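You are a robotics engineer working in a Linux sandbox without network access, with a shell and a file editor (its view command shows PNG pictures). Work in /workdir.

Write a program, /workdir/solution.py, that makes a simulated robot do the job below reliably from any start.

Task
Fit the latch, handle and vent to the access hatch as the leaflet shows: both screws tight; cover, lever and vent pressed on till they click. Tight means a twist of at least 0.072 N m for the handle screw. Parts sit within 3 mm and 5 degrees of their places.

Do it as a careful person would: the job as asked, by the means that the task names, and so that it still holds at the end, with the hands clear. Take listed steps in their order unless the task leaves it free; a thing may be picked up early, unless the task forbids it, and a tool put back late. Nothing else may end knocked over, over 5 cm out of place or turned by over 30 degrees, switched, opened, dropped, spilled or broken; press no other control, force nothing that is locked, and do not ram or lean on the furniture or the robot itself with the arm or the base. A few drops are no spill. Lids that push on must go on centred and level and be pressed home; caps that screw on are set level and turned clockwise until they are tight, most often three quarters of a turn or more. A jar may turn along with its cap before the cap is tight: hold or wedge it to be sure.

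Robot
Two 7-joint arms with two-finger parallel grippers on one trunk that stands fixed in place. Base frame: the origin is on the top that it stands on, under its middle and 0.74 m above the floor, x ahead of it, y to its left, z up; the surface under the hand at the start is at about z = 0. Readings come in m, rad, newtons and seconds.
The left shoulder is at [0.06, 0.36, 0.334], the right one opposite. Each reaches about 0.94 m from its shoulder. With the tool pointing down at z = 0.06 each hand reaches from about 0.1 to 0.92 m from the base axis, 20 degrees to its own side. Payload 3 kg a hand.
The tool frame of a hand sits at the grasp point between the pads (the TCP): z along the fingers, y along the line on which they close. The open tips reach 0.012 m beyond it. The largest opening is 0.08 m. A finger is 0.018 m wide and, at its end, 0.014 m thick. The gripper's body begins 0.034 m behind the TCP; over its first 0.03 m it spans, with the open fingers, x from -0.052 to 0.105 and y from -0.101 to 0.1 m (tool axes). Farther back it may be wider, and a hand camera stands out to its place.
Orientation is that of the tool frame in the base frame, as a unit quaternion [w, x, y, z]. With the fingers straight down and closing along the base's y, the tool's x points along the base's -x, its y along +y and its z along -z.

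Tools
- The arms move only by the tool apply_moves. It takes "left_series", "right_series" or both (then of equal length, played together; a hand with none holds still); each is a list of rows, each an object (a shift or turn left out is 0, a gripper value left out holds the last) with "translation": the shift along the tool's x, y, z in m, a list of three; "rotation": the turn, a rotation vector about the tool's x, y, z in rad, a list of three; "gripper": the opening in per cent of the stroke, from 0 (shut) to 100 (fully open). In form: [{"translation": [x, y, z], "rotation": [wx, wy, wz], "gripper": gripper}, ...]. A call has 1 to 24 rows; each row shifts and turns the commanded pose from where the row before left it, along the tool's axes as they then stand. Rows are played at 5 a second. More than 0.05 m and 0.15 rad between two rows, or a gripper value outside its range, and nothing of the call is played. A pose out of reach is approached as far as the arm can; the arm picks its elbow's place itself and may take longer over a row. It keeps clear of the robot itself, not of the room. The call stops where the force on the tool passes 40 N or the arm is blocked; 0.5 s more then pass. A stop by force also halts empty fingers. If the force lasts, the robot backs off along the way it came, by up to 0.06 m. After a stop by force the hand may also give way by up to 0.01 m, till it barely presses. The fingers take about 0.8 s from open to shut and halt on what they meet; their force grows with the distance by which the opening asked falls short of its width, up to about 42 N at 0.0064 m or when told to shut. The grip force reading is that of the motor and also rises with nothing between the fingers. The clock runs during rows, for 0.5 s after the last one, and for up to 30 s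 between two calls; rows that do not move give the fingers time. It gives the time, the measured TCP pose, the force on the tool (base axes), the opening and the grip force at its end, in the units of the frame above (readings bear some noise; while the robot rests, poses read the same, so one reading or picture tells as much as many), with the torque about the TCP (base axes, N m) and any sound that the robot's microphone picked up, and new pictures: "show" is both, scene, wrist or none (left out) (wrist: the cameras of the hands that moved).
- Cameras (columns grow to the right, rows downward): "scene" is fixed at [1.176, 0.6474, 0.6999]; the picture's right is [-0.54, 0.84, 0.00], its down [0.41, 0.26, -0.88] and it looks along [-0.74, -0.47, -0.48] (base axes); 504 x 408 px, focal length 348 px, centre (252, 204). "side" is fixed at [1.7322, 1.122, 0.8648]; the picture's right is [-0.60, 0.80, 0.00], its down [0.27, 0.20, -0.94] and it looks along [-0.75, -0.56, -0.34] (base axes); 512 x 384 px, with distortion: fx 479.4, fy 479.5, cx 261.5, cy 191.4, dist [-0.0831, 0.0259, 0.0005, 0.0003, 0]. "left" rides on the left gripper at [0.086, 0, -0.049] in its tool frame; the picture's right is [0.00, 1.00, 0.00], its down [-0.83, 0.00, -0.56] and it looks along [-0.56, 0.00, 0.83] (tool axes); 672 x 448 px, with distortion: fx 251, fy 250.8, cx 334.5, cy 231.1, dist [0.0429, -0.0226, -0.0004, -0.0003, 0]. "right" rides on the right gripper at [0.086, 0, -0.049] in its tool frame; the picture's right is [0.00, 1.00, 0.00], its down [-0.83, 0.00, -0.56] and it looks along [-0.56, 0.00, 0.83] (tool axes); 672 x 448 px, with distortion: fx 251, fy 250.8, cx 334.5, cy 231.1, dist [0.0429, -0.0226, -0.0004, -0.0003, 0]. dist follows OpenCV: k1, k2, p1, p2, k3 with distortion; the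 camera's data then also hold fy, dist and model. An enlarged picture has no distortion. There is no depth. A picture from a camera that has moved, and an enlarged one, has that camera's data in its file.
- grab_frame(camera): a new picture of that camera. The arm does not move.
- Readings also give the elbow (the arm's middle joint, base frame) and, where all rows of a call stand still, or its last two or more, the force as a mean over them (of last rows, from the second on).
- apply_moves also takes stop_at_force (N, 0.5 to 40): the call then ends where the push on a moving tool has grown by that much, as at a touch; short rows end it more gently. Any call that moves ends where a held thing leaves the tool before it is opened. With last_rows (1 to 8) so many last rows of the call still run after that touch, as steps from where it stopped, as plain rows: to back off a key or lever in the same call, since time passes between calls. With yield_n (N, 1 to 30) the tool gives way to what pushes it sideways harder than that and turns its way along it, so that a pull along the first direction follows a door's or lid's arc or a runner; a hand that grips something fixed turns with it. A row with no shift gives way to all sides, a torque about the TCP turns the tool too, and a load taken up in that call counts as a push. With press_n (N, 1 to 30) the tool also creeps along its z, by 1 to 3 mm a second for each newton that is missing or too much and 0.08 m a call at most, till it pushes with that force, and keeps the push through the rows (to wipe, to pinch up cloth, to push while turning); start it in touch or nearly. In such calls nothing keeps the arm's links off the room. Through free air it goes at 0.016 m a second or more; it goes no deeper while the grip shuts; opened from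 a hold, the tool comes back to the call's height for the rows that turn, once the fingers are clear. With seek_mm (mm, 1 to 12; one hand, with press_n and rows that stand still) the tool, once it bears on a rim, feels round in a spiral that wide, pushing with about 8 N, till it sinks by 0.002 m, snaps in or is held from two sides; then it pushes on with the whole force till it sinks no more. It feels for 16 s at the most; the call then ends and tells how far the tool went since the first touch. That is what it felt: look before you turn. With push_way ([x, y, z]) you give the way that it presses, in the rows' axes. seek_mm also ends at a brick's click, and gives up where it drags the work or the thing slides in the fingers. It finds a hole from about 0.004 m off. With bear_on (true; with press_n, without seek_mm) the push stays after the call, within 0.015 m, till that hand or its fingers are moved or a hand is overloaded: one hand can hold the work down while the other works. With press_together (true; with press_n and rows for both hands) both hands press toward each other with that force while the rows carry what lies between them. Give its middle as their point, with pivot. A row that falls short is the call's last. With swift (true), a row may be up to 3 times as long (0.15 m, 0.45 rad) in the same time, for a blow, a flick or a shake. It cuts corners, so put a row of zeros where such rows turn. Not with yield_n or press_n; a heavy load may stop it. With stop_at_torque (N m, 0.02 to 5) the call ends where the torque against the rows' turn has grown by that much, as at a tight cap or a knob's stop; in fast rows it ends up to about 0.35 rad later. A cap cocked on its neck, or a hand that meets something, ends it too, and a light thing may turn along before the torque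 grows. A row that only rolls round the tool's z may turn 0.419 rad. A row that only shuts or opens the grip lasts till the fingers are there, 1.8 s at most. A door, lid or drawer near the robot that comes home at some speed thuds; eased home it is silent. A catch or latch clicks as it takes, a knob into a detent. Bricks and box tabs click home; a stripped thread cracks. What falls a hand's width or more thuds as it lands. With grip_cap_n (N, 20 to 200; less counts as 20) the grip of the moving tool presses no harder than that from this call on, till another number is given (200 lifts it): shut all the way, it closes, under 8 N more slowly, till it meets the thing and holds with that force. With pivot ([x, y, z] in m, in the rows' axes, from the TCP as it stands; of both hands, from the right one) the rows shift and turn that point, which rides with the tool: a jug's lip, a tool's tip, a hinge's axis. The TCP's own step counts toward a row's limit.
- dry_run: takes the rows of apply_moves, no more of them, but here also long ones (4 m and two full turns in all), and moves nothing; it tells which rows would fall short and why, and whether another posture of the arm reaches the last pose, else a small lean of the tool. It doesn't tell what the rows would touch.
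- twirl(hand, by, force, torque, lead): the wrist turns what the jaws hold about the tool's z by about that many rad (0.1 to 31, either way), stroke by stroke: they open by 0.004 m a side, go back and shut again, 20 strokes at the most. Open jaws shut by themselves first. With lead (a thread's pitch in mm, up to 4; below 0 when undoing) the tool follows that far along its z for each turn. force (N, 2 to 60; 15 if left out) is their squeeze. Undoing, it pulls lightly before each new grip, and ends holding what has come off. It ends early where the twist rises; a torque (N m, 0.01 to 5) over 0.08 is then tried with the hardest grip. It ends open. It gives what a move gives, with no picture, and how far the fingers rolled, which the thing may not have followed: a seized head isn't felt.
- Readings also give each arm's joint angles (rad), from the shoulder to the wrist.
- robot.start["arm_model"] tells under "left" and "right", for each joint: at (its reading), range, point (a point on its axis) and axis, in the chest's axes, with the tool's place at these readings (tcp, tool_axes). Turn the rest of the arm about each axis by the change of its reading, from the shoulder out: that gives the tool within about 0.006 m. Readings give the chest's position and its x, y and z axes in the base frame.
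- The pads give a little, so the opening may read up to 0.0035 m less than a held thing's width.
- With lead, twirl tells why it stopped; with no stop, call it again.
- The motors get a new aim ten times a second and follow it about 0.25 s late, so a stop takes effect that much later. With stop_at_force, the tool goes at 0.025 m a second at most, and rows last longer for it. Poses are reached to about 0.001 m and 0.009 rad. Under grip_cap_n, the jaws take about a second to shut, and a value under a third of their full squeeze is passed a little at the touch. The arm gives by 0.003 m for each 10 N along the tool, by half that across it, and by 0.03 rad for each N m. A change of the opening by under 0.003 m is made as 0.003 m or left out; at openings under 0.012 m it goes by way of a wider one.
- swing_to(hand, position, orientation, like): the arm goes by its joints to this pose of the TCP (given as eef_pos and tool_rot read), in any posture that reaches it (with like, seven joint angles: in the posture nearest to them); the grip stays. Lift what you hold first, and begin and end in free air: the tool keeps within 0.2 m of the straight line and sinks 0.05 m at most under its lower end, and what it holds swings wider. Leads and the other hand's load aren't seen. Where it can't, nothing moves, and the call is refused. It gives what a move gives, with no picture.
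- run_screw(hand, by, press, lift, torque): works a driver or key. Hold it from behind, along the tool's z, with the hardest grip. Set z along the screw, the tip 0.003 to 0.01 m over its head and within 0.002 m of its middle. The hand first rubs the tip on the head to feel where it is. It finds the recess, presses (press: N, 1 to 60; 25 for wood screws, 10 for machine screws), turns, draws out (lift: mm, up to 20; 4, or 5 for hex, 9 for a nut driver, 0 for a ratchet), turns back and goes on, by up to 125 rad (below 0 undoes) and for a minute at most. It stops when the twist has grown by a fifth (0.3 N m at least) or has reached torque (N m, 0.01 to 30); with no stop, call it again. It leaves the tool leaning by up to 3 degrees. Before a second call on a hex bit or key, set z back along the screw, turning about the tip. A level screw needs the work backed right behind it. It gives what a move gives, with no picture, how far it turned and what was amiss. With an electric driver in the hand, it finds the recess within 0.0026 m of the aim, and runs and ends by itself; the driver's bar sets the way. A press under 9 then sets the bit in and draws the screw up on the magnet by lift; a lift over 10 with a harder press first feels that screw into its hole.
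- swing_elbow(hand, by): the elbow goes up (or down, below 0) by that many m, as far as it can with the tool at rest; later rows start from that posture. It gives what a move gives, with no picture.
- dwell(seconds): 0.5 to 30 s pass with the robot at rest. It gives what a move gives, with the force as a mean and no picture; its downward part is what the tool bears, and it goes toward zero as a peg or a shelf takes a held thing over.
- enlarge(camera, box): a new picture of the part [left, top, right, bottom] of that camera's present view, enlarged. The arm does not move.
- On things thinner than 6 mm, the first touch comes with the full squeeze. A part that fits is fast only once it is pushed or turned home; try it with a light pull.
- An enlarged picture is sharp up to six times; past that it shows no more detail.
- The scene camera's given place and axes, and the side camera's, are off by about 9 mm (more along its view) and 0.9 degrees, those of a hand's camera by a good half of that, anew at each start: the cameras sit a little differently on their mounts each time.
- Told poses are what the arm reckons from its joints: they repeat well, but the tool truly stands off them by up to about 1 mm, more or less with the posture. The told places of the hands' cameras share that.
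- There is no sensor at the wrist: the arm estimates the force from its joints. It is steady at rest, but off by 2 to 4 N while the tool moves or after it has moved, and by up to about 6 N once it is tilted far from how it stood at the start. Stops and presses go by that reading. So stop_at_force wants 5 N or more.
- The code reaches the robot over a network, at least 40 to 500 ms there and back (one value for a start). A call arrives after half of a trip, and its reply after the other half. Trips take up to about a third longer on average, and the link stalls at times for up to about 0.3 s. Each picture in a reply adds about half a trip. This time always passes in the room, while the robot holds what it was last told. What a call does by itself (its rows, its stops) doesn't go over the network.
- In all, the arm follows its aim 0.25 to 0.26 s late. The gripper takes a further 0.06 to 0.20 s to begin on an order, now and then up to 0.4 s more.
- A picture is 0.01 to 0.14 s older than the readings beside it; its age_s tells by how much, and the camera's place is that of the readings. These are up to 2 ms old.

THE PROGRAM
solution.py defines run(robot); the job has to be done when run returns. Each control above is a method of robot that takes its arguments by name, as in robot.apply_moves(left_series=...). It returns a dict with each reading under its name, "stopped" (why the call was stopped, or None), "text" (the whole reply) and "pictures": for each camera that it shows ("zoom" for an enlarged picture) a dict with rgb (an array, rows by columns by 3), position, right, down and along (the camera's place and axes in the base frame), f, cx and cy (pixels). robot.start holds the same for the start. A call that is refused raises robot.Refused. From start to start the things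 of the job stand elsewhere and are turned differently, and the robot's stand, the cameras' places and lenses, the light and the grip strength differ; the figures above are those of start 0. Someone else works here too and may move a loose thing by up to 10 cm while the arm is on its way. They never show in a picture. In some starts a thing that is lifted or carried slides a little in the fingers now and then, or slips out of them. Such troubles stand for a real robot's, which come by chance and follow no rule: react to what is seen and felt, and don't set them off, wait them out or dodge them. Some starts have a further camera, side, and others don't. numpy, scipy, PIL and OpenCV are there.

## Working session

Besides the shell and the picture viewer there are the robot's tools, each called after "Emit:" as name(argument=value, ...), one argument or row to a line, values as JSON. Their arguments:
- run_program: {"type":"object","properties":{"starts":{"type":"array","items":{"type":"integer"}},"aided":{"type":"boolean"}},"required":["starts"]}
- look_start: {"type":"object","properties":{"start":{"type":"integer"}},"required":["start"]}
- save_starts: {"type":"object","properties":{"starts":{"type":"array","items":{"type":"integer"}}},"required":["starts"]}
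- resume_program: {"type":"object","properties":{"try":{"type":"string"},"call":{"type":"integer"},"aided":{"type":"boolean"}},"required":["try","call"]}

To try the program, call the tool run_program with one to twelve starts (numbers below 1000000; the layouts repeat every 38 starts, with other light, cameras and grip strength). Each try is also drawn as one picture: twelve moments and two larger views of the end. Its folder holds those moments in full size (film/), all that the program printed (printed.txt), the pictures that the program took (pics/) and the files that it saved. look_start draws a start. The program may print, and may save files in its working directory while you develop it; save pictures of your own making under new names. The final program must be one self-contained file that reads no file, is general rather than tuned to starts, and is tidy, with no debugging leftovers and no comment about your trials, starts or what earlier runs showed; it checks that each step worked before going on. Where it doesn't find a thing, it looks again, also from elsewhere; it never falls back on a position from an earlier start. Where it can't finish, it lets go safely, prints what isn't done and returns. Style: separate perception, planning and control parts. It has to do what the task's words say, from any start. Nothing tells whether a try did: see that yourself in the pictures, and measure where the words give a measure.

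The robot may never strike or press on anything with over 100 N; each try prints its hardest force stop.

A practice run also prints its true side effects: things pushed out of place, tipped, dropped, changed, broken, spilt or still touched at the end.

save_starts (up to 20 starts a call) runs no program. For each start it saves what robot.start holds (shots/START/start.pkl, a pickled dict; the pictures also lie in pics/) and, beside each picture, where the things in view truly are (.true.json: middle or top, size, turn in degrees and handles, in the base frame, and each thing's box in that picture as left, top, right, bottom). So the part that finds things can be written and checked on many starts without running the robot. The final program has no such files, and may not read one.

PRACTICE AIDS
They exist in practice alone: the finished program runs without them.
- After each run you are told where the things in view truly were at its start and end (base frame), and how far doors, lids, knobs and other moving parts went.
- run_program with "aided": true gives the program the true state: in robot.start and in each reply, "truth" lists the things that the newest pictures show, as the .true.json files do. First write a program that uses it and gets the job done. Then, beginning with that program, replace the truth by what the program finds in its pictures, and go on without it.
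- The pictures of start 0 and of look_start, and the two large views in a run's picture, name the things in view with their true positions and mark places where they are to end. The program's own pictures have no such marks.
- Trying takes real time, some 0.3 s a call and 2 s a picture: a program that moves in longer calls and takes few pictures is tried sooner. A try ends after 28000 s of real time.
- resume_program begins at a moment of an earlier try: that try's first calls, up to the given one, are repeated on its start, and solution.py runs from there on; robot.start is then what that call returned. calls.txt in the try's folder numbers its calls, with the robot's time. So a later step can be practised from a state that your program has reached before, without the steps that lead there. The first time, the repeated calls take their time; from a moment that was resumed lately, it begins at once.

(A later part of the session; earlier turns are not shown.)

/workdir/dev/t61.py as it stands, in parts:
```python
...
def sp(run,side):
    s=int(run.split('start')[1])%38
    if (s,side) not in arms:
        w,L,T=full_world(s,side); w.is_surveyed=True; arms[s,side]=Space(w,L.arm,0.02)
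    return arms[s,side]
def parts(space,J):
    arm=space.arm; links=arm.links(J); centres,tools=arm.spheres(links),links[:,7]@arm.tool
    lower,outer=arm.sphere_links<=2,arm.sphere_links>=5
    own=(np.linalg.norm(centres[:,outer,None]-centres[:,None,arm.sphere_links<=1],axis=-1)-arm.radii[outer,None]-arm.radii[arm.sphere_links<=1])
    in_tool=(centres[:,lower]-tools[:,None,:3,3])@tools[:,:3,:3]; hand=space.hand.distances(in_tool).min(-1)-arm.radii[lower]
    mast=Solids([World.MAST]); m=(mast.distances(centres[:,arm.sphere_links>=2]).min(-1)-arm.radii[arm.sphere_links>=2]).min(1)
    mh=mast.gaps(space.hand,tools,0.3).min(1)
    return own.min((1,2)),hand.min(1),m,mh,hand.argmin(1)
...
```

```bash
cd /workdir/dev; cat > t62.py <<'E'
from t61 import *
rows=[]
for o in out:
    if int(o[0][:3])<26: continue
    S=sp(o[0],o[3]); P=[x[0]*1000 for x in parts(S,o[4][None])]
    bad='body' in str(o[7])+str(o[8]) or 'passed its limit' in str(o[7])
    if min(P[0],P[1])<32: rows.append((round(P[0]),round(P[1]),o[2][:5],bad,o[0],o[1],o[4].round(1).tolist(),o[6].round(0).tolist()))
seen=set()
for r in sorted(rows):
    k=(r[0]//3,r[1]//3,r[2],r[3])
    if k not in seen: seen.add(k); print(*r)
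E
python3 t62.py | cut -c1-200
```

```text
-23 21 apply True 034_start135 89 [1.9, -0.7, -1.3, 3.0, 2.0, -0.3, -0.2] [0.0, -0.0, -1.0]
-18 37 apply False 027_start85 86 [2.2, -0.4, -1.6, 2.9, 2.0, -0.0, -3.0] [-0.0, -1.0, 1.0]
-16 18 apply True 034_start135 148 [1.9, -0.7, -1.3, 3.0, 2.1, -0.3, -0.3] [2.0, -1.0, -0.0]
-13 20 apply True 034_start135 207 [1.9, -0.7, -1.3, 3.0, 2.1, -0.3, -0.3] [1.0, 0.0, -1.0]
-7 33 apply False 027_start77 108 [2.2, -0.3, -1.6, 2.9, 2.1, -0.0, 0.0] [-2.0, -0.0, -0.0]
-5 30 apply False 027_start88 99 [2.1, -0.3, -1.6, 2.9, 2.2, 0.0, 0.0] [-2.0, -1.0, 2.0]
-4 27 swing False 027_start85 83 [1.9, -0.6, -1.3, 2.9, 2.1, -0.3, -3.1] [-0.0, -1.0, -0.0]
-3 27 apply False 027_start85 85 [1.9, -0.6, -1.3, 2.9, 2.1, -0.3, -3.1] [-0.0, -1.0, -0.0]
0 67 swing False 034_start127 81 [0.5, -0.3, -0.5, 3.0, -1.8, -0.1, 0.1] [2.0, -0.0, 0.0]
1 79 swing False 034_start132 227 [1.1, -0.9, -0.9, 3.0, -1.0, 0.8, -1.0] [-1.0, 0.0, -1.0]
2 97 swing False 034_start135 78 [0.4, -1.2, -0.6, 3.0, 1.0, 1.0, -3.1] [-0.0, 0.0, 0.0]
3 70 swing False 034_start133 369 [0.6, -0.9, -0.7, 3.0, -2.3, -0.2, 1.7] [4.0, -0.0, -2.0]
4 32 apply False 034_start138 99 [2.2, -0.3, -1.6, 2.9, 2.2, -0.0, -0.1] [-0.0, 1.0, -0.0]
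5 20 apply True 034_start135 164 [2.0, -0.6, -1.3, 2.9, 2.3, -0.4, 0.3] [1.0, 1.0, -1.0]
5 24 apply False 027_start105 85 [1.9, -0.6, -1.3, 2.9, 2.2, -0.3, -3.2] [-1.0, 0.0, 2.0]
5 24 swing False 027_start105 83 [1.9, -0.6, -1.3, 2.9, 2.2, -0.3, -3.2] [-1.0, 0.0, 2.0]
5 28 swing False 032_start81 167 [0.3, -0.1, -0.6, 3.0, -2.1, -0.2, -0.1] [-1.0, 0.0, -0.0]
6 10 swing False 034_start135 96 [1.8, -0.5, -0.8, 3.0, 2.4, -0.4, -1.9] [1.0, -0.0, -0.0]
6 25 apply False 027_start77 107 [1.9, -0.6, -1.3, 2.9, 2.2, -0.3, -0.1] [-1.0, 0.0, -0.0]
6 26 swing False 027_start77 105 [1.9, -0.6, -1.3, 2.9, 2.2, -0.3, -0.1] [-1.0, 0.0, -0.0]
6 35 apply False 033_start80 439 [1.7, -0.2, -0.9, 3.0, 2.1, -0.2, 0.8] [-1.0, -0.0, -2.0]
6 63 swing False 026_start9 82 [0.6, -0.6, -0.5, 3.0, -2.3, -0.2, -1.6] [0.0, -0.0, 1.0]
6 78 swing False 032_start78 388 [1.6, -1.5, -1.0, 3.0, -1.0, 1.6, -2.4] [-0.0, -2.0, -1.0]
6 142 swing False 032_start83 1397 [1.8, -1.0, -0.9, 3.0, -1.2, 1.0, -2.5] [3.0, -1.0, -0.0]
7 12 swing False 033_start86 405 [-0.2, -0.9, 0.3, 3.0, -2.5, -0.3, -0.1] [-1.0, 2.0, 1.0]
7 22 apply True 034_start135 223 [2.0, -0.6, -1.3, 2.9, 2.3, -0.4, 0.3] [-0.0, -0.0, 0.0]
7 27 swing False 032_start81 169 [0.7, -1.3, -0.4, 3.0, 2.4, -0.2, -0.9] [-1.0, 1.0, 2.0]
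7 77 swing False 033_start80 428 [1.5, -0.6, -0.9, 2.9, 1.8, -0.3, -1.7] [-1.0, 0.0, 1.0]
7 117 swing False 034_start135 147 [1.3, -0.4, -0.8, 2.9, 1.5, 0.2, -0.4] [0.0, -2.0, -0.0]
7 143 apply False 029_start90 344 [-1.6, 0.5, 1.7, 2.9, -0.9, 0.8, -2.5] [-2.0, 0.0, 0.0]
8 10 apply False 034_start135 156 [2.0, -0.2, -1.0, 2.9, 2.7, -0.4, -2.1] [0.0, -1.0, -1.0]
8 16 swing False 032_start78 410 [0.0, -0.9, 0.7, 3.0, -2.2, -0.4, -1.1] [0.0, 1.0, -2.0]
8 31 apply False 034_start137 216 [2.2, -0.3, -1.6, 2.9, 2.2, -0.0, -0.1] [2.0, -1.0, 0.0]
8 73 swing False 027_start77 284 [1.8, -1.2, -1.1, 2.9, -1.0, 1.3, 0.8] [0.0, 1.0, 1.0]
8 74 apply False 027_start77 286 [1.8, -1.2, -1.1, 2.9, -1.0, 1.3, 0.8] [0.0, 0.0, 1.0]
9 3 apply True 034_start135 158 [1.9, -0.2, -0.9, 2.9, 2.7, -0.4, -2.3] [0.0, -0.0, -1.0]
9 11 apply False 034_start135 97 [2.0, -0.2, -1.0, 2.9, 2.7, -0.4, -2.1] [-0.0, -0.0, -2.0]
9 12 swing False 026_start9 154 [-0.3, -0.4, 0.8, 2.9, -2.6, -0.5, -0.3] [0.0, -0.0, -0.0]
9 13 apply False 032_start78 298 [1.0, -0.6, -0.9, 2.9, 2.5, -0.4, 0.5] [-0.0, -2.0, -1.0]
9 23 apply True 034_start135 105 [2.0, -0.6, -1.3, 2.9, 2.3, -0.4, 0.3] [0.0, -0.0, -0.0]
9 111 swing False 026_start29 79 [1.5, -1.0, -0.9, 3.0, -0.9, 1.1, -3.0] [-1.0, 1.0, -0.0]
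9 112 apply False 026_start29 81 [1.5, -1.0, -0.9, 3.0, -0.9, 1.1, -3.0] [-0.0, 1.0, 0.0]
10 26 apply False 027_start88 98 [1.9, -0.6, -1.3, 2.9, 2.2, -0.3, -0.1] [-2.0, -0.0, 2.0]
10 26 swing False 027_start88 96 [1.9, -0.6, -1.3, 2.9, 2.2, -0.3, -0.1] [-1.0, -0.0, 3.0]
10 40 apply False 033_start80 434 [1.7, -0.1, -0.9, 3.0, 2.2, -0.1, 0.8] [-0.0, 0.0, 0.0]
10 53 swing False 034_start132 91 [1.4, -0.7, -0.9, 2.9, 1.9, -0.3, 0.1] [-1.0, -2.0, -0.0]
10 84 swing False 027_start88 292 [2.0, -1.4, -1.2, 2.9, -1.1, 1.5, 1.4] [-2.0, -1.0, 1.0]
10 116 swing False 033_start86 381 [1.2, -0.0, -1.1, 2.8, -1.6, 0.1, -0.8] [-1.0, 0.0, 0.0]
11 15 swing False 034_start135 154 [1.5, -0.7, -0.5, 3.0, 2.2, -0.4, -1.8] [0.0, -0.0, -1.0]
11 16 apply True 034_start135 76 [2.0, -0.3, -1.0, 2.9, 2.3, -0.4, -2.6] [0.0, -0.0, -2.0]
11 19 apply True 032_start78 199 [2.0, 0.4, -1.9, 2.9, -2.3, -0.5, 1.6] [3.0, -0.0, 1.0]
11 37 swing False 026_start9 167 [1.7, -1.5, -1.0, 2.9, -1.0, 1.6, -0.8] [0.0, -1.0, 1.0]
11 46 swing False 026_start9 108 [-0.3, -1.4, 0.9, 3.0, 0.9, 1.4, -2.9] [1.0, -1.0, 0.0]
11 120 swing False 034_start125 360 [-1.0, -0.6, 1.4, 2.9, 1.1, 0.7, 1.8] [-1.0, 1.0, 1.0]
11 121 apply True 033_start80 199 [2.3, -0.4, -2.1, 2.9, -1.2, 0.2, -0.2] [-1.0, -0.0, -1.0]
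12 17 swing False 034_start135 95 [1.5, -0.7, -0.5, 3.0, 2.3, -0.4, -1.8] [0.0, 0.0, -1.0]
12 18 apply False 034_start132 87 [1.9, -0.5, -1.7, 2.9, 2.3, -0.2, -0.5] [-1.0, -1.0, -0.0]
12 39 swing False 026_start9 165 [1.9, -1.3, -0.8, 3.0, -1.0, 1.5, -1.3] [1.0, -2.0, 1.0]
12 89 swing False 029_start90 206 [0.6, -1.5, -1.0, 3.0, -0.7, 0.5, -1.8] [0.0, -1.0, -2.0]
12 103 swing False 034_start135 262 [1.5, -1.4, -0.5, 3.0, -1.1, 1.4, -2.2] [-0.0, -1.0, -2.0]
12 109 swing False 029_start90 200 [0.7, -0.4, -0.5, 3.0, -1.2, 0.3, -0.7] [-1.0, 0.0, -1.0]
13 17 apply False 032_start78 350 [2.1, 0.2, -2.2, 2.9, -2.7, -0.5, 0.0] [0.0, -3.0, -0.0]
13 70 swing False 033_start86 420 [-0.0, -0.4, -0.3, 3.0, 0.8, 1.0, -2.5] [-2.0, 2.0, -2.0]
13 80 apply False 034_start127 398 [-1.4, 0.4, 1.5, 2.9, -2.1, 0.0, 1.1] [-0.0, -0.0, -2.0]
13 105 swing False 032_start81 75 [-0.2, -0.5, 0.9, 3.0, 0.8, 0.6, -0.8] [1.0, 1.0, -0.0]
13 115 swing False 032_start83 1406 [0.9, -0.5, -0.6, 3.0, -1.1, 1.0, -2.2] [2.0, -0.0, -2.0]
14 21 apply False 026_start9 86 [1.9, -0.4, -1.9, 2.9, -2.4, -0.2, -2.5] [1.0, -0.0, 1.0]
14 21 swing False 026_start9 84 [1.9, -0.4, -1.9, 2.9, -2.4, -0.2, -2.5] [1.0, -0.0, 1.0]
14 23 apply True 032_start78 347 [2.0, 0.3, -1.7, 2.9, -2.4, -0.4, -0.8] [0.0, -1.0, -2.0]
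14 25 swing False 032_start78 346 [2.0, 0.3, -1.7, 2.9, -2.3, -0.4, -0.8] [0.0, -1.0, -1.0]
14 99 swing True 034_start127 351 [-1.4, 0.1, 1.6, 2.8, -1.9, -0.1, 0.9] [0.0, 1.0, -1.0]
14 129 apply False 034_start138 294 [-1.0, 0.3, 1.3, 2.9, -0.9, 0.2, -3.4] [0.0, -0.0, 0.0]
14 158 swing False 032_start78 332 [1.5, -0.6, -0.6, 2.9, -1.4, 0.8, -2.5] [-0.0, -1.0, 1.0]
15 18 swing False 026_start9 222 [0.4, -0.3, 0.2, 3.0, -2.6, -0.4, -1.1] [1.0, -1.0, 1.0]
15 20 apply False 027_start85 88 [1.9, -0.8, -1.3, 2.9, 2.2, -0.5, -3.3] [-2.0, -1.0, 0.0]
15 23 swing False 034_start137 208 [0.2, -0.6, 0.1, 3.0, -2.7, -0.3, -0.9] [2.0, -1.0, -1.0]
15 66 apply False 033_start86 418 [-0.0, -0.2, -0.2, 3.0, 1.0, 0.9, -2.7] [-1.0, 2.0, -1.0]
15 72 apply False 031_start84 429 [1.1, -0.9, -1.0, 3.0, -0.9, 1.0, -1.5] [1.0, 3.0, 3.0]
15 80 apply False 034_start133 365 [0.5, 0.4, -0.1, 3.0, -0.7, -0.4, -0.5] [0.0, 1.0, 0.0]
15 108 apply False 033_start76 282 [-1.4, 1.2, 1.6, 2.8, -1.4, 1.1, -3.4] [2.0, -0.0, -2.0]
15 112 apply False 034_start138 297 [-1.4, 1.4, 1.7, 2.8, -1.4, 1.3, -3.1] [0.0, 2.0, 0.0]
16 14 apply True 034_start135 268 [1.8, -1.0, -1.4, 2.9, 2.4, -0.4, -1.6] [-0.0, -0.0, -0.0]
16 26 swing False 034_start135 266 [1.4, -1.7, -1.5, 2.9, 2.3, -0.4, -3.6] [-1.0, -0.0, -1.0]
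16 106 swing True 034_start127 335 [-1.4, 0.1, 1.6, 2.8, -1.9, -0.1, 0.9] [0.0, -1.0, -1.0]
16 124 swing False 026_start12 77 [1.4, -1.0, -0.9, 3.0, -0.8, 1.1, -2.7] [1.0, 0.0, -1.0]
16 125 apply False 026_start12 79 [1.4, -1.0, -0.9, 3.0, -0.8, 1.1, -2.7] [1.0, 0.0, -1.0]
16 138 swing False 029_start90 341 [-1.5, 0.7, 1.6, 2.8, -1.1, 0.9, -2.9] [-3.0, -0.0, -0.0]
17 17 swing False 026_start9 174 [0.4, -0.3, 0.2, 3.0, -2.6, -0.4, -1.1] [1.0, -1.0, 0.0]
17 24 apply False 034_start137 215 [1.9, -0.5, -1.3, 2.9, 2.3, -0.2, -0.2] [2.0, -1.0, -0.0]
17 35 apply True 026_start12 83 [1.4, -1.4, -1.5, 2.9, 2.5, -0.2, 0.5] [2.0, -1.0, -4.0]
17 76 swing False 032_start78 390 [0.8, -0.9, -0.8, 3.0, -0.8, 1.0, -2.0] [-0.0, -0.0, -1.0]
17 94 swing False 034_start137 511 [1.4, -0.7, -1.2, 2.9, -0.9, 1.1, 0.3] [1.0, -1.0, -1.0]
17 126 apply False 026_start9 80 [1.4, -0.9, -0.9, 3.0, -0.8, 1.1, -2.7] [2.0, -0.0, 0.0]
18 9 swing False 026_start12 93 [-0.0, -0.5, 0.7, 2.9, -2.7, -0.5, 0.3] [0.0, -1.0, -1.0]
18 15 swing False 034_start132 84 [1.7, -0.6, -1.4, 2.9, 2.4, -0.3, -0.6] [-2.0, -0.0, -1.0]
18 19 apply False 027_start105 88 [1.8, -0.8, -1.2, 2.9, 2.2, -0.5, -3.3] [-0.0, 1.0, -0.0]
18 22 apply False 034_start138 98 [1.9, -0.5, -1.3, 2.9, 2.3, -0.2, -0.1] [0.0, 1.0, -1.0]
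18 22 swing False 034_start138 96 [1.9, -0.5, -1.3, 2.9, 2.3, -0.2, -0.1] [0.0, 1.0, -1.0]
18 29 swing False 034_start135 267 [1.7, -1.1, -1.5, 2.9, 2.5, -0.4, -2.2] [0.0, 0.0, 0.0]
18 30 swing False 026_start12 84 [1.3, -1.4, -1.4, 2.8, 2.6, -0.3, 0.6] [2.0, -2.0, -7.0]
18 61 swing True 032_start83 296 [-1.2, -0.2, 1.4, 2.8, -2.1, -0.1, 0.1] [2.0, -0.0, 1.0]
18 64 swing False 033_start86 413 [-0.0, -0.1, -0.2, 3.0, 1.0, 0.9, -2.8] [-2.0, 1.0, -0.0]
18 65 apply False 033_start86 415 [-0.0, -0.1, -0.2, 3.0, 1.0, 0.9, -2.8] [-2.0, 1.0, -1.0]
18 74 apply False 032_start84 272 [1.1, -0.9, -1.0, 3.0, -0.9, 1.0, -1.5] [-1.0, 3.0, 1.0]
18 75 apply False 033_start82 352 [1.1, -0.9, -1.0, 3.0, -0.9, 1.0, -1.5] [0.0, -0.0, 2.0]
18 78 swing False 032_start78 501 [0.9, -0.9, -0.8, 3.0, -0.8, 1.0, -2.0] [-0.0, -1.0, -1.0]
18 95 apply False 034_start125 368 [-1.3, 0.9, 1.6, 2.8, -1.3, 1.6, -3.2] [-0.0, 1.0, -1.0]
18 107 apply False 033_start80 194 [1.8, -0.2, -1.4, 3.0, -0.5, 0.2, -0.7] [-1.0, -1.0, -1.0]
18 111 apply False 032_start83 523 [1.5, -0.5, -0.6, 2.9, -1.4, 0.8, -1.1] [3.0, -2.0, 2.0]
18 124 apply False 033_start76 246 [-1.2, 1.1, 1.4, 2.8, -1.5, 0.9, -3.3] [1.0, -2.0, 0.0]
18 144 apply False 029_start90 345 [-0.9, 0.4, 1.0, 2.9, -0.9, 0.4, -2.5] [-1.0, 2.0, -1.0]
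19 16 apply False 034_start132 86 [1.7, -0.6, -1.4, 2.9, 2.4, -0.3, -0.6] [-2.0, -0.0, -0.0]
19 18 swing False 026_start12 91 [-0.4, -0.5, 1.0, 2.9, -2.4, -0.4, -0.0] [1.0, -0.0, -1.0]
19 26 swing False 034_start135 104 [2.0, -0.4, -1.4, 2.9, 2.6, -0.4, 0.7] [-1.0, -0.0, -2.0]
19 78 apply False 026_start12 82 [1.4, -1.2, -1.5, 2.8, 2.2, -0.0, 0.1] [2.0, -1.0, -4.0]
19 83 swing False 026_start9 224 [1.5, -1.0, -1.1, 2.9, -1.0, 1.2, -1.5] [2.0, -0.0, 1.0]
19 99 swing False 032_start83 1407 [1.5, -1.2, -1.0, 2.9, -0.9, 1.3, -3.0] [2.0, 0.0, -2.0]
19 134 apply False 033_start76 328 [-1.2, 0.7, 1.4, 2.8, -1.1, 0.5, -0.8] [2.0, 0.0, 1.0]
19 134 swing False 033_start76 326 [-1.2, 0.7, 1.4, 2.8, -1.1, 0.5, -0.8] [2.0, 1.0, 1.0]
19 163 apply False 034_start137 328 [-1.3, 0.3, 1.3, 2.8, -1.1, 0.3, 0.6] [1.0, -1.0, -0.0]
19 163 swing False 034_start137 326 [-1.3, 0.3, 1.3, 2.8, -1.1, 0.3, 0.6] [1.0, -1.0, -0.0]
20 6 apply False 032_start78 210 [1.6, -0.6, -1.3, 2.9, 2.5, -0.4, -0.7] [2.0, -1.0, -0.0]
20 34 swing False 032_start78 340 [0.1, -1.0, -0.4, 3.0, -2.6, -0.4, -0.7] [2.0, -3.0, 2.0]
20 84 swing False 026_start9 176 [1.5, -1.0, -1.1, 2.9, -1.0, 1.2, -1.5] [0.0, -2.0, 0.0]
20 125 swing False 033_start76 321 [-1.2, 0.7, 1.4, 2.8, -1.3, 0.7, -3.3] [2.0, -2.0, -1.0]
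20 127 swing False 032_start78 337 [0.7, -0.9, -0.9, 3.0, -0.8, 1.0, -2.6] [-1.0, -1.0, -0.0]
21 17 swing False 032_start83 756 [1.6, 0.1, -1.4, 2.8, -2.7, -0.3, -1.4] [4.0, -1.0, -1.0]
21 18 swing False 032_start83 1041 [1.6, 0.1, -1.4, 2.8, -2.7, -0.3, -1.4] [2.0, -1.0, -1.0]
21 25 swing False 029_start90 74 [1.5, -0.4, -0.8, 2.9, 2.7, -0.4, -0.1] [-1.0, -1.0, -0.0]
21 30 swing False 026_start29 84 [0.4, -0.7, 0.0, 3.0, -2.6, -0.2, -1.6] [-0.0, -1.0, 1.0]
21 42 swing False 033_start86 400 [1.3, -1.5, -1.0, 2.9, -1.0, 1.8, 0.3] [-1.0, -1.0, 1.0]
21 75 apply False 031_start84 317 [1.0, -0.9, -0.9, 3.0, -0.8, 1.0, -1.5] [0.0, 3.0, -1.0]
21 91 swing False 034_start138 632 [0.8, -0.3, -1.1, 3.0, -0.6, 0.5, 0.3] [-0.0, 1.0, 1.0]
21 96 apply False 034_start127 393 [-1.2, 0.6, 1.3, 2.8, -2.1, 0.2, 0.9] [1.0, 1.0, -2.0]
21 96 swing False 034_start127 391 [-1.2, 0.6, 1.3, 2.8, -2.1, 0.2, 0.9] [1.0, 1.0, -2.0]
21 99 swing False 034_start125 363 [-1.2, 0.9, 1.5, 2.8, -1.4, 1.6, -3.2] [-1.0, 1.0, 2.0]
21 125 swing False 029_start93 650 [0.7, -1.2, -0.4, 2.9, -1.8, 0.6, -0.2] [-1.0, 2.0, -2.0]
21 164 swing False 034_start138 453 [-1.6, 1.0, 1.6, 2.8, -1.3, 1.0, -2.0] [1.0, 1.0, 0.0]
22 27 swing False 034_start125 77 [1.5, -0.3, -0.8, 2.9, 2.7, -0.4, -0.2] [-0.0, 1.0, -0.0]
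22 75 swing False 026_start9 107 [-0.4, -0.9, 0.5, 3.0, 1.2, 1.3, -2.6] [1.0, -2.0, 0.0]
22 89 swing False 026_start29 429 [1.8, -1.0, -1.0, 2.9, -0.9, 1.1, 1.2] [0.0, -0.0, 2.0]
22 119 apply False 034_start138 293 [-1.6, 0.8, 1.9, 2.9, -1.0, 0.8, -3.3] [0.0, 2.0, 1.0]
22 119 swing False 034_start138 291 [-1.6, 0.8, 1.9, 2.9, -1.0, 0.8, -3.3] [0.0, 2.0, 1.0]
22 144 apply False 029_start90 347 [-1.8, 0.5, 1.9, 2.9, -0.7, 0.8, -2.6] [-3.0, -0.0, -2.0]
22 144 swing False 033_start86 378 [0.9, -0.3, -0.9, 3.0, -0.7, 0.4, -2.5] [0.0, 0.0, 0.0]
22 149 swing False 034_start127 536 [0.9, -0.3, -1.1, 3.0, -0.7, 0.4, -2.6] [0.0, 2.0, -2.0]
23 5 apply False 034_start132 89 [1.6, -0.7, -1.3, 2.9, 2.5, -0.5, -0.7] [-2.0, -1.0, -1.0]
23 19 apply False 027_start88 101 [1.8, -0.7, -1.2, 2.9, 2.3, -0.4, -0.1] [0.0, -1.0, 0.0]
23 24 apply False 034_start138 82 [1.8, -0.5, -1.3, 2.9, 2.4, -0.3, -0.4] [0.0, 1.0, -1.0]
23 31 apply False 034_start138 80 [2.2, -0.4, -1.7, 2.9, 2.4, -0.0, -0.3] [-0.0, 1.0, -0.0]
23 34 apply False 034_start125 82 [2.2, -0.4, -1.7, 2.9, 2.3, -0.1, -0.3] [-2.0, -0.0, 1.0]
23 48 swing False 032_start78 342 [1.7, 0.2, -1.4, 2.9, -2.4, -0.3, -0.8] [1.0, -1.0, -0.0]
23 83 swing False 027_start85 345 [1.2, -0.8, -1.1, 2.9, -0.8, 1.1, 0.5] [-0.0, -1.0, -1.0]
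23 89 apply False 026_start29 431 [1.8, -1.0, -1.0, 2.9, -0.9, 1.1, 1.2] [1.0, 0.0, 2.0]
23 104 apply False 033_start76 278 [-1.4, 1.3, 1.8, 2.8, -1.2, 1.2, -3.4] [1.0, -0.0, 1.0]
23 105 apply False 033_start76 283 [-1.4, 1.2, 1.8, 2.8, -1.2, 1.2, -3.4] [3.0, -0.0, -1.0]
24 17 apply False 032_start78 209 [2.0, -0.5, -1.7, 2.9, 2.4, -0.1, -0.6] [1.0, -1.0, 1.0]
24 18 apply False 032_start78 208 [2.0, -0.5, -1.7, 2.9, 2.4, -0.1, -0.6] [1.0, -1.0, 1.0]
24 24 swing False 034_start135 143 [1.8, -1.4, -1.1, 2.9, -0.9, 1.7, 0.8] [-0.0, -1.0, 0.0]
24 32 swing False 032_start83 817 [1.6, 0.2, -1.7, 2.9, -2.5, -0.4, -0.3] [2.0, -2.0, 1.0]
24 33 apply False 029_start90 79 [2.2, -0.4, -1.7, 2.9, 2.3, -0.1, -0.3] [0.0, 1.0, 0.0]
24 34 swing False 026_start9 207 [-0.1, -0.6, 0.8, 2.9, -2.2, -0.4, -1.0] [1.0, -1.0, 1.0]
24 69 swing False 026_start12 88 [-0.4, -0.8, 0.8, 2.9, -1.8, -0.3, -0.1] [0.0, -1.0, -3.0]
24 77 apply False 031_start84 283 [1.0, -0.8, -0.9, 3.0, -0.8, 1.0, -1.5] [0.0, 1.0, 0.0]
24 86 swing False 034_start137 210 [1.1, -0.7, -0.9, 3.0, -0.7, 0.8, -1.8] [1.0, -2.0, 1.0]
24 87 swing False 026_start9 213 [1.5, -0.9, -1.1, 2.9, -0.9, 1.1, -1.5] [2.0, -1.0, 2.0]
24 104 swing False 033_start76 276 [-1.4, 1.3, 1.8, 2.8, -1.2, 1.2, -3.4] [2.0, -1.0, 1.0]
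24 106 apply False 033_start76 245 [-1.4, 1.2, 1.8, 2.8, -1.2, 1.1, -3.4] [0.0, -2.0, -1.0]
24 143 swing False 029_start93 162 [1.4, -0.3, -1.2, 2.9, -0.7, 0.4, -2.3] [-1.0, -1.0, 0.0]
24 145 swing False 033_start86 396 [0.9, -0.3, -0.9, 3.0, -0.7, 0.4, -2.6] [-2.0, 1.0, 2.0]
24 153 swing False 032_start78 451 [1.4, -0.9, -0.6, 2.9, -1.2, 1.1, -2.2] [0.0, -1.0, -3.0]
25 1 swing False 032_start78 452 [-0.1, -1.0, 0.5, 2.9, -2.5, -0.5, -1.2] [0.0, -2.0, -2.0]
25 29 swing False 027_start105 430 [-1.2, -0.2, 1.1, 2.8, -2.7, -0.4, -0.1] [2.0, 1.0, -0.0]
25 36 apply False 031_start93 83 [2.2, -0.4, -1.7, 2.8, 2.3, -0.1, -0.3] [-0.0, -1.0, -0.0]
25 107 swing False 033_start76 243 [-1.4, 1.2, 1.8, 2.8, -1.2, 1.1, -3.4] [0.0, -2.0, -1.0]
25 130 swing False 032_start78 457 [0.7, -0.8, -0.8, 3.0, -0.7, 1.0, -2.6] [-0.0, -3.0, 1.0]
26 7 apply False 033_start86 91 [1.6, -0.6, -1.3, 2.8, 2.6, -0.4, -0.8] [-2.0, -0.0, -1.0]
26 19 swing False 026_start9 141 [-0.8, -0.3, 1.4, 2.9, -2.4, -0.4, -0.2] [0.0, -1.0, 2.0]
26 22 apply False 032_start78 207 [1.7, -0.6, -1.5, 2.8, 2.5, -0.3, -0.7] [-2.0, -1.0, 1.0]
26 22 swing False 032_start78 205 [1.7, -0.6, -1.5, 2.8, 2.5, -0.3, -0.7] [-2.0, -1.0, 2.0]
26 37 swing False 031_start93 283 [-0.6, 0.2, 1.5, 2.9, 2.4, -0.3, -2.8] [0.0, 1.0, -0.0]
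26 151 swing False 032_start78 593 [2.3, -1.1, -1.4, 2.8, -1.2, 1.2, -2.7] [2.0, -1.0, 0.0]
27 12 swing False 026_start9 145 [-0.9, -0.2, 1.5, 2.8, -2.6, -0.4, -1.9] [-0.0, -2.0, 1.0]
27 19 swing False 033_start86 410 [-0.6, -0.3, 0.7, 2.9, -2.7, -0.6, -3.0] [-1.0, -0.0, 1.0]
27 22 swing False 033_start86 86 [1.7, -0.6, -1.5, 2.8, 2.5, -0.3, -0.8] [-2.0, -1.0, 0.0]
27 27 swing False 034_start135 77 [1.6, -0.4, -0.7, 2.9, 2.6, -0.6, -2.9] [1.0, 1.0, -2.0]
27 32 apply False 034_start133 85 [2.2, -0.4, -1.7, 2.8, 2.4, -0.1, -0.3] [0.0, 0.0, 0.0]
27 32 swing False 032_start83 1403 [1.6, 0.2, -1.8, 2.8, -2.6, -0.4, -0.2] [2.0, -0.0, -2.0]
27 35 swing False 032_start83 1217 [1.5, 0.2, -1.5, 2.8, -2.6, -0.4, -0.1] [2.0, -1.0, -1.0]
27 39 swing False 032_start83 1171 [1.4, 0.2, -1.4, 2.8, -2.6, -0.3, -0.2] [2.0, -1.0, -0.0]
27 55 swing False 026_start9 209 [0.5, -0.1, -0.0, 3.0, -2.2, -0.2, -1.6] [-0.0, -1.0, 1.0]
27 81 swing False 034_start135 79 [1.2, -0.6, -0.4, 3.0, -1.0, 1.0, -0.3] [-0.0, -1.0, -0.0]
27 84 apply False 032_start84 309 [-0.4, -0.8, 0.8, 3.0, 0.8, 0.9, -2.6] [0.0, 2.0, -2.0]
27 111 swing False 032_start78 545 [2.1, -0.3, -1.2, 2.9, -0.7, 0.4, -1.6] [-0.0, -2.0, -0.0]
27 117 swing False 033_start80 189 [1.6, -0.3, -1.3, 2.9, -0.8, 0.5, -1.4] [-0.0, -1.0, 1.0]
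27 150 swing False 034_start137 513 [1.1, -0.3, -0.9, 3.0, -0.7, 0.4, -2.7] [2.0, -1.0, 0.0]
28 8 swing False 027_start88 95 [1.7, -0.6, -1.2, 2.8, 2.6, -0.4, -0.5] [-1.0, -1.0, 0.0]
28 19 apply False 034_start133 87 [1.8, -0.6, -1.2, 2.8, 2.6, -0.3, -0.5] [1.0, 0.0, -1.0]
28 23 apply False 033_start86 88 [1.8, -0.6, -1.5, 2.8, 2.5, -0.3, -0.8] [-0.0, -0.0, -0.0]
28 36 swing False 032_start83 722 [1.7, 0.2, -1.5, 2.8, -2.7, -0.4, -1.1] [3.0, -0.0, -0.0]
29 3 swing False 032_start78 204 [1.6, -0.6, -1.3, 2.8, 2.6, -0.5, -0.7] [0.0, -0.0, 0.0]
29 15 swing False 029_start93 651 [-1.1, -0.3, 1.4, 2.9, -2.4, -0.5, 0.8] [0.0, -1.0, 1.0]
29 28 apply False 034_start125 81 [1.9, -0.5, -1.4, 2.8, 2.4, -0.3, -0.4] [-2.0, 0.0, 0.0]
29 91 swing False 033_start86 376 [0.9, -0.5, -0.7, 3.0, -0.7, 0.8, -0.3] [-1.0, 1.0, 0.0]
29 110 apply False 033_start80 86 [1.3, -0.3, -0.9, 3.0, -0.7, 0.5, -0.4] [0.0, -1.0, -0.0]
29 110 swing False 033_start80 84 [1.3, -0.3, -0.9, 3.0, -0.7, 0.5, -0.4] [0.0, -1.0, 0.0]
30 8 swing False 027_start77 104 [1.7, -0.6, -1.2, 2.8, 2.7, -0.4, -0.7] [-1.0, -1.0, -1.0]
30 18 apply False 029_start90 81 [1.8, -0.6, -1.2, 2.8, 2.4, -0.4, -0.4] [-2.0, 1.0, -1.0]
30 21 swing False 027_start85 222 [2.0, -0.2, -1.4, 2.8, 2.6, -0.4, -0.1] [-0.0, -2.0, 1.0]
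30 26 swing False 032_start78 302 [2.1, -1.4, -0.9, 2.9, -1.0, 1.7, -0.5] [-1.0, -2.0, -1.0]
30 28 apply False 031_start93 82 [1.9, -0.5, -1.4, 2.8, 2.4, -0.3, -0.4] [-1.0, -0.0, -1.0]
30 29 swing False 031_start93 80 [1.9, -0.5, -1.4, 2.8, 2.4, -0.3, -0.4] [-0.0, -0.0, -1.0]
30 38 swing False 032_start83 1219 [1.7, 0.2, -1.5, 2.8, -2.7, -0.4, -1.0] [1.0, -2.0, -1.0]
30 41 swing False 032_start83 819 [1.3, 0.2, -1.4, 2.8, -2.6, -0.3, -0.2] [2.0, -0.0, 1.0]
30 42 swing False 032_start83 760 [1.3, 0.2, -1.4, 2.8, -2.6, -0.3, -0.2] [2.0, -1.0, 1.0]
30 101 swing False 033_start86 394 [-0.7, -0.6, 0.9, 3.0, 0.7, 0.9, -0.1] [-0.0, 0.0, 0.0]
30 105 apply False 033_start80 89 [1.3, -0.4, -0.9, 3.0, -0.8, 0.7, -0.4] [-1.0, -1.0, -1.0]
30 122 apply False 034_start132 368 [-1.7, 0.7, 1.5, 2.8, -0.9, 0.7, -1.2] [-1.0, -2.0, -0.0]
30 122 swing False 034_start132 366 [-1.7, 0.7, 1.5, 2.8, -0.9, 0.7, -1.2] [-1.0, -2.0, -1.0]
30 128 swing False 029_start90 339 [-1.3, 0.9, 1.5, 2.8, -1.3, 1.0, -3.4] [-1.0, 0.0, 2.0]
31 11 swing False 034_start135 261 [-0.0, -1.3, 0.2, 3.0, -2.3, -0.5, -1.4] [-0.0, -1.0, -3.0]
31 16 swing False 027_start105 82 [1.8, -0.7, -1.2, 2.9, 2.3, -0.4, -3.2] [1.0, 2.0, 1.0]
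31 21 apply False 027_start85 224 [2.0, -0.2, -1.4, 2.8, 2.6, -0.4, -0.1] [-1.0, -1.0, 1.0]
31 50 apply False 033_start80 437 [1.7, 0.4, -0.8, 2.9, 2.3, 0.3, 0.8] [-1.0, 0.0, 1.0]
31 119 apply False 034_start132 371 [-1.7, 0.7, 1.5, 2.8, -0.9, 0.8, -1.2] [-1.0, -1.0, -3.0]
31 123 swing False 032_start81 162 [0.7, -0.3, -0.5, 2.9, -1.2, 0.4, -0.3] [2.0, 0.0, 0.0]
31 141 swing False 032_start83 295 [-1.1, 0.1, 1.4, 2.7, -1.7, 0.2, -0.3] [4.0, -1.0, 1.0]
32 30 apply False 029_start90 78 [2.0, -0.5, -1.4, 2.8, 2.4, -0.3, -0.4] [-1.0, 1.0, 0.0]
32 30 swing False 034_start138 77 [2.0, -0.5, -1.4, 2.8, 2.4, -0.3, -0.4] [0.0, 1.0, 1.0]
33 5 swing False 032_start78 198 [1.9, 0.3, -1.8, 2.8, -2.5, -0.5, 1.1] [-0.0, 1.0, -1.0]
33 9 swing False 034_start135 139 [-0.9, -0.2, 1.3, 2.8, -2.6, -0.4, 0.7] [1.0, 0.0, -0.0]
33 18 swing False 029_start93 213 [-0.6, 0.2, 1.3, 2.8, 2.6, -0.3, -1.6] [-1.0, 0.0, -1.0]
33 26 swing False 032_start78 407 [-0.9, -0.2, 1.1, 2.8, -2.7, -0.5, -1.0] [0.0, 1.0, -1.0]
33 30 apply False 032_start83 85 [2.0, -0.5, -1.4, 2.8, 2.4, -0.3, -0.4] [3.0, -0.0, 0.0]
33 30 swing False 032_start83 83 [2.0, -0.5, -1.4, 2.8, 2.4, -0.3, -0.4] [3.0, -0.0, 0.0]
34 17 swing False 026_start9 140 [-0.2, -0.3, 0.9, 2.8, -2.7, -0.5, 0.3] [2.0, -1.0, 2.0]
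34 19 apply False 031_start93 85 [1.8, -0.6, -1.3, 2.8, 2.5, -0.4, -0.5] [-1.0, -0.0, -1.0]
36 17 swing False 026_start9 143 [-0.3, -0.3, 0.9, 2.8, -2.7, -0.5, 0.2] [1.0, -1.0, -1.0]
36 18 swing False 031_start93 285 [-0.5, 0.1, 1.2, 2.8, 2.7, -0.3, -1.6] [0.0, -1.0, 0.0]
37 20 apply False 029_start93 85 [1.8, -0.6, -1.3, 2.8, 2.5, -0.4, -0.5] [-1.0, -0.0, -2.0]
37 23 swing False 027_start105 427 [1.8, 0.4, -1.4, 2.8, -2.6, -0.5, 1.8] [1.0, 0.0, -0.0]
41 3 swing False 034_start132 217 [-0.2, -0.7, 0.5, 2.9, -2.4, -0.5, 0.7] [-1.0, -1.0, 1.0]
41 15 swing False 032_start78 334 [0.6, 0.1, -1.0, 2.8, -2.7, -0.5, -3.1] [2.0, -2.0, 1.0]
41 29 swing False 034_start135 83 [1.9, -1.4, -1.0, 2.9, -0.8, 1.7, 0.9] [1.0, 0.0, -2.0]
42 17 swing False 032_start78 454 [0.6, 0.1, -1.0, 2.8, -2.8, -0.5, -3.1] [1.0, -0.0, -0.0]
42 29 swing False 034_start135 201 [1.9, -1.4, -1.0, 2.9, -0.8, 1.7, 0.9] [-0.0, -1.0, -1.0]
45 21 swing False 029_start93 653 [0.5, -0.3, -0.0, 2.9, -2.7, -0.3, -1.2] [0.0, 0.0, -1.0]
46 11 swing False 033_start80 431 [1.7, -0.4, -1.3, 2.8, 2.7, -0.5, -0.7] [-1.0, -0.0, -0.0]
48 28 swing True 026_start9 144 [-0.2, -0.4, 0.8, 2.8, -2.3, -0.4, 0.3] [-4.0, -1.0, 2.0]
50 14 apply False 029_start93 220 [-0.9, 0.5, 1.4, 2.8, 2.6, -0.4, -1.5] [-1.0, -0.0, -1.0]
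50 23 swing False 029_start90 207 [0.4, -0.4, 0.3, 2.9, 2.5, -0.6, -2.0] [-3.0, -1.0, -1.0]
51 14 apply False 031_start93 289 [-0.9, 0.5, 1.3, 2.8, 2.6, -0.4, -1.5] [-0.0, 0.0, 0.0]
51 14 swing False 029_start93 215 [-0.9, 0.5, 1.4, 2.8, 2.6, -0.4, -1.5] [-0.0, 1.0, -1.0]
51 15 apply False 029_start93 217 [-0.9, 0.5, 1.4, 2.8, 2.6, -0.4, -1.5] [-0.0, 1.0, -1.0]
51 21 swing False 026_start12 89 [-0.1, -0.9, 0.4, 2.9, -2.4, -0.5, 0.0] [4.0, -2.0, -2.0]
55 18 swing False 026_start9 156 [1.4, -1.2, -0.6, 3.0, -0.5, 1.5, 0.5] [2.0, -2.0, 1.0]
56 21 swing False 032_start78 196 [1.7, 0.2, -1.5, 2.7, -2.7, -0.4, 0.6] [3.0, -0.0, 1.0]
58 22 swing False 033_start86 84 [-1.0, 0.2, 1.5, 2.7, 2.7, -0.4, 1.6] [-2.0, 1.0, 1.0]
65 32 swing False 034_start138 90 [1.8, 0.2, -1.4, 2.7, -2.7, -0.5, 1.2] [2.0, 2.0, 0.0]
66 14 apply False 029_start93 218 [-0.4, 0.5, 0.8, 2.7, 2.4, -0.2, -1.2] [-0.0, 1.0, 0.0]
69 14 apply False 031_start93 290 [-0.4, 0.5, 0.8, 2.7, 2.4, -0.2, -1.3] [0.0, -1.0, 0.0]
69 15 apply False 031_start93 291 [-0.4, 0.5, 0.8, 2.7, 2.4, -0.2, -1.3] [0.0, -1.0, 0.0]
69 28 apply False 026_start12 106 [-1.0, -0.3, 1.5, 2.7, -2.5, -0.5, 1.5] [0.0, -1.0, -3.0]
73 22 swing False 031_start93 294 [-1.7, 0.5, 2.2, 2.7, 2.7, -0.6, -1.4] [-0.0, -0.0, 1.0]
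74 24 swing False 029_start93 222 [-1.7, 0.5, 2.2, 2.7, 2.8, -0.5, -1.5] [-0.0, 0.0, -1.0]
75 32 apply False 027_start85 228 [0.4, 0.4, 0.2, 2.8, 2.3, -0.1, 0.5] [-1.0, -1.0, 1.0]
76 6 swing False 034_start135 258 [0.5, -0.1, -0.3, 2.8, -2.7, -0.5, -2.1] [1.0, 0.0, -1.0]
81 22 swing False 034_start127 372 [0.4, -1.4, -0.6, 2.9, -0.6, 1.6, -1.3] [0.0, -0.0, 0.0]
98 30 swing False 029_start93 486 [1.3, -1.5, -0.4, 2.8, -0.6, 1.8, -1.6] [-0.0, 1.0, -0.0]
99 21 swing False 032_start78 392 [0.9, -1.4, -0.3, 2.9, -0.4, 1.6, -1.5] [2.0, 0.0, -3.0]
101 32 swing False 033_start86 406 [0.0, -0.1, -0.2, 2.8, -2.7, -0.5, -1.8] [-1.0, 1.0, 2.0]
102 22 swing False 029_start93 646 [0.6, -1.4, -0.3, 2.9, -0.3, 1.8, 0.1] [-1.0, -0.0, -1.0]
111 21 swing False 032_start78 320 [0.3, -1.6, 0.1, 2.9, 0.1, 1.9, 0.8] [1.0, -2.0, -1.0]
114 20 swing False 027_start105 331 [0.0, -1.6, 0.2, 2.9, 0.1, 1.9, -0.7] [2.0, 0.0, -0.0]
114 22 swing False 032_start83 1291 [0.7, -1.5, 0.0, 2.9, 0.1, 1.9, 0.7] [2.0, -1.0, -1.0]
115 29 swing False 032_start78 12 [0.6, -1.4, -0.2, 2.8, -0.4, 1.8, -1.0] [0.0, -1.0, -1.0]
```

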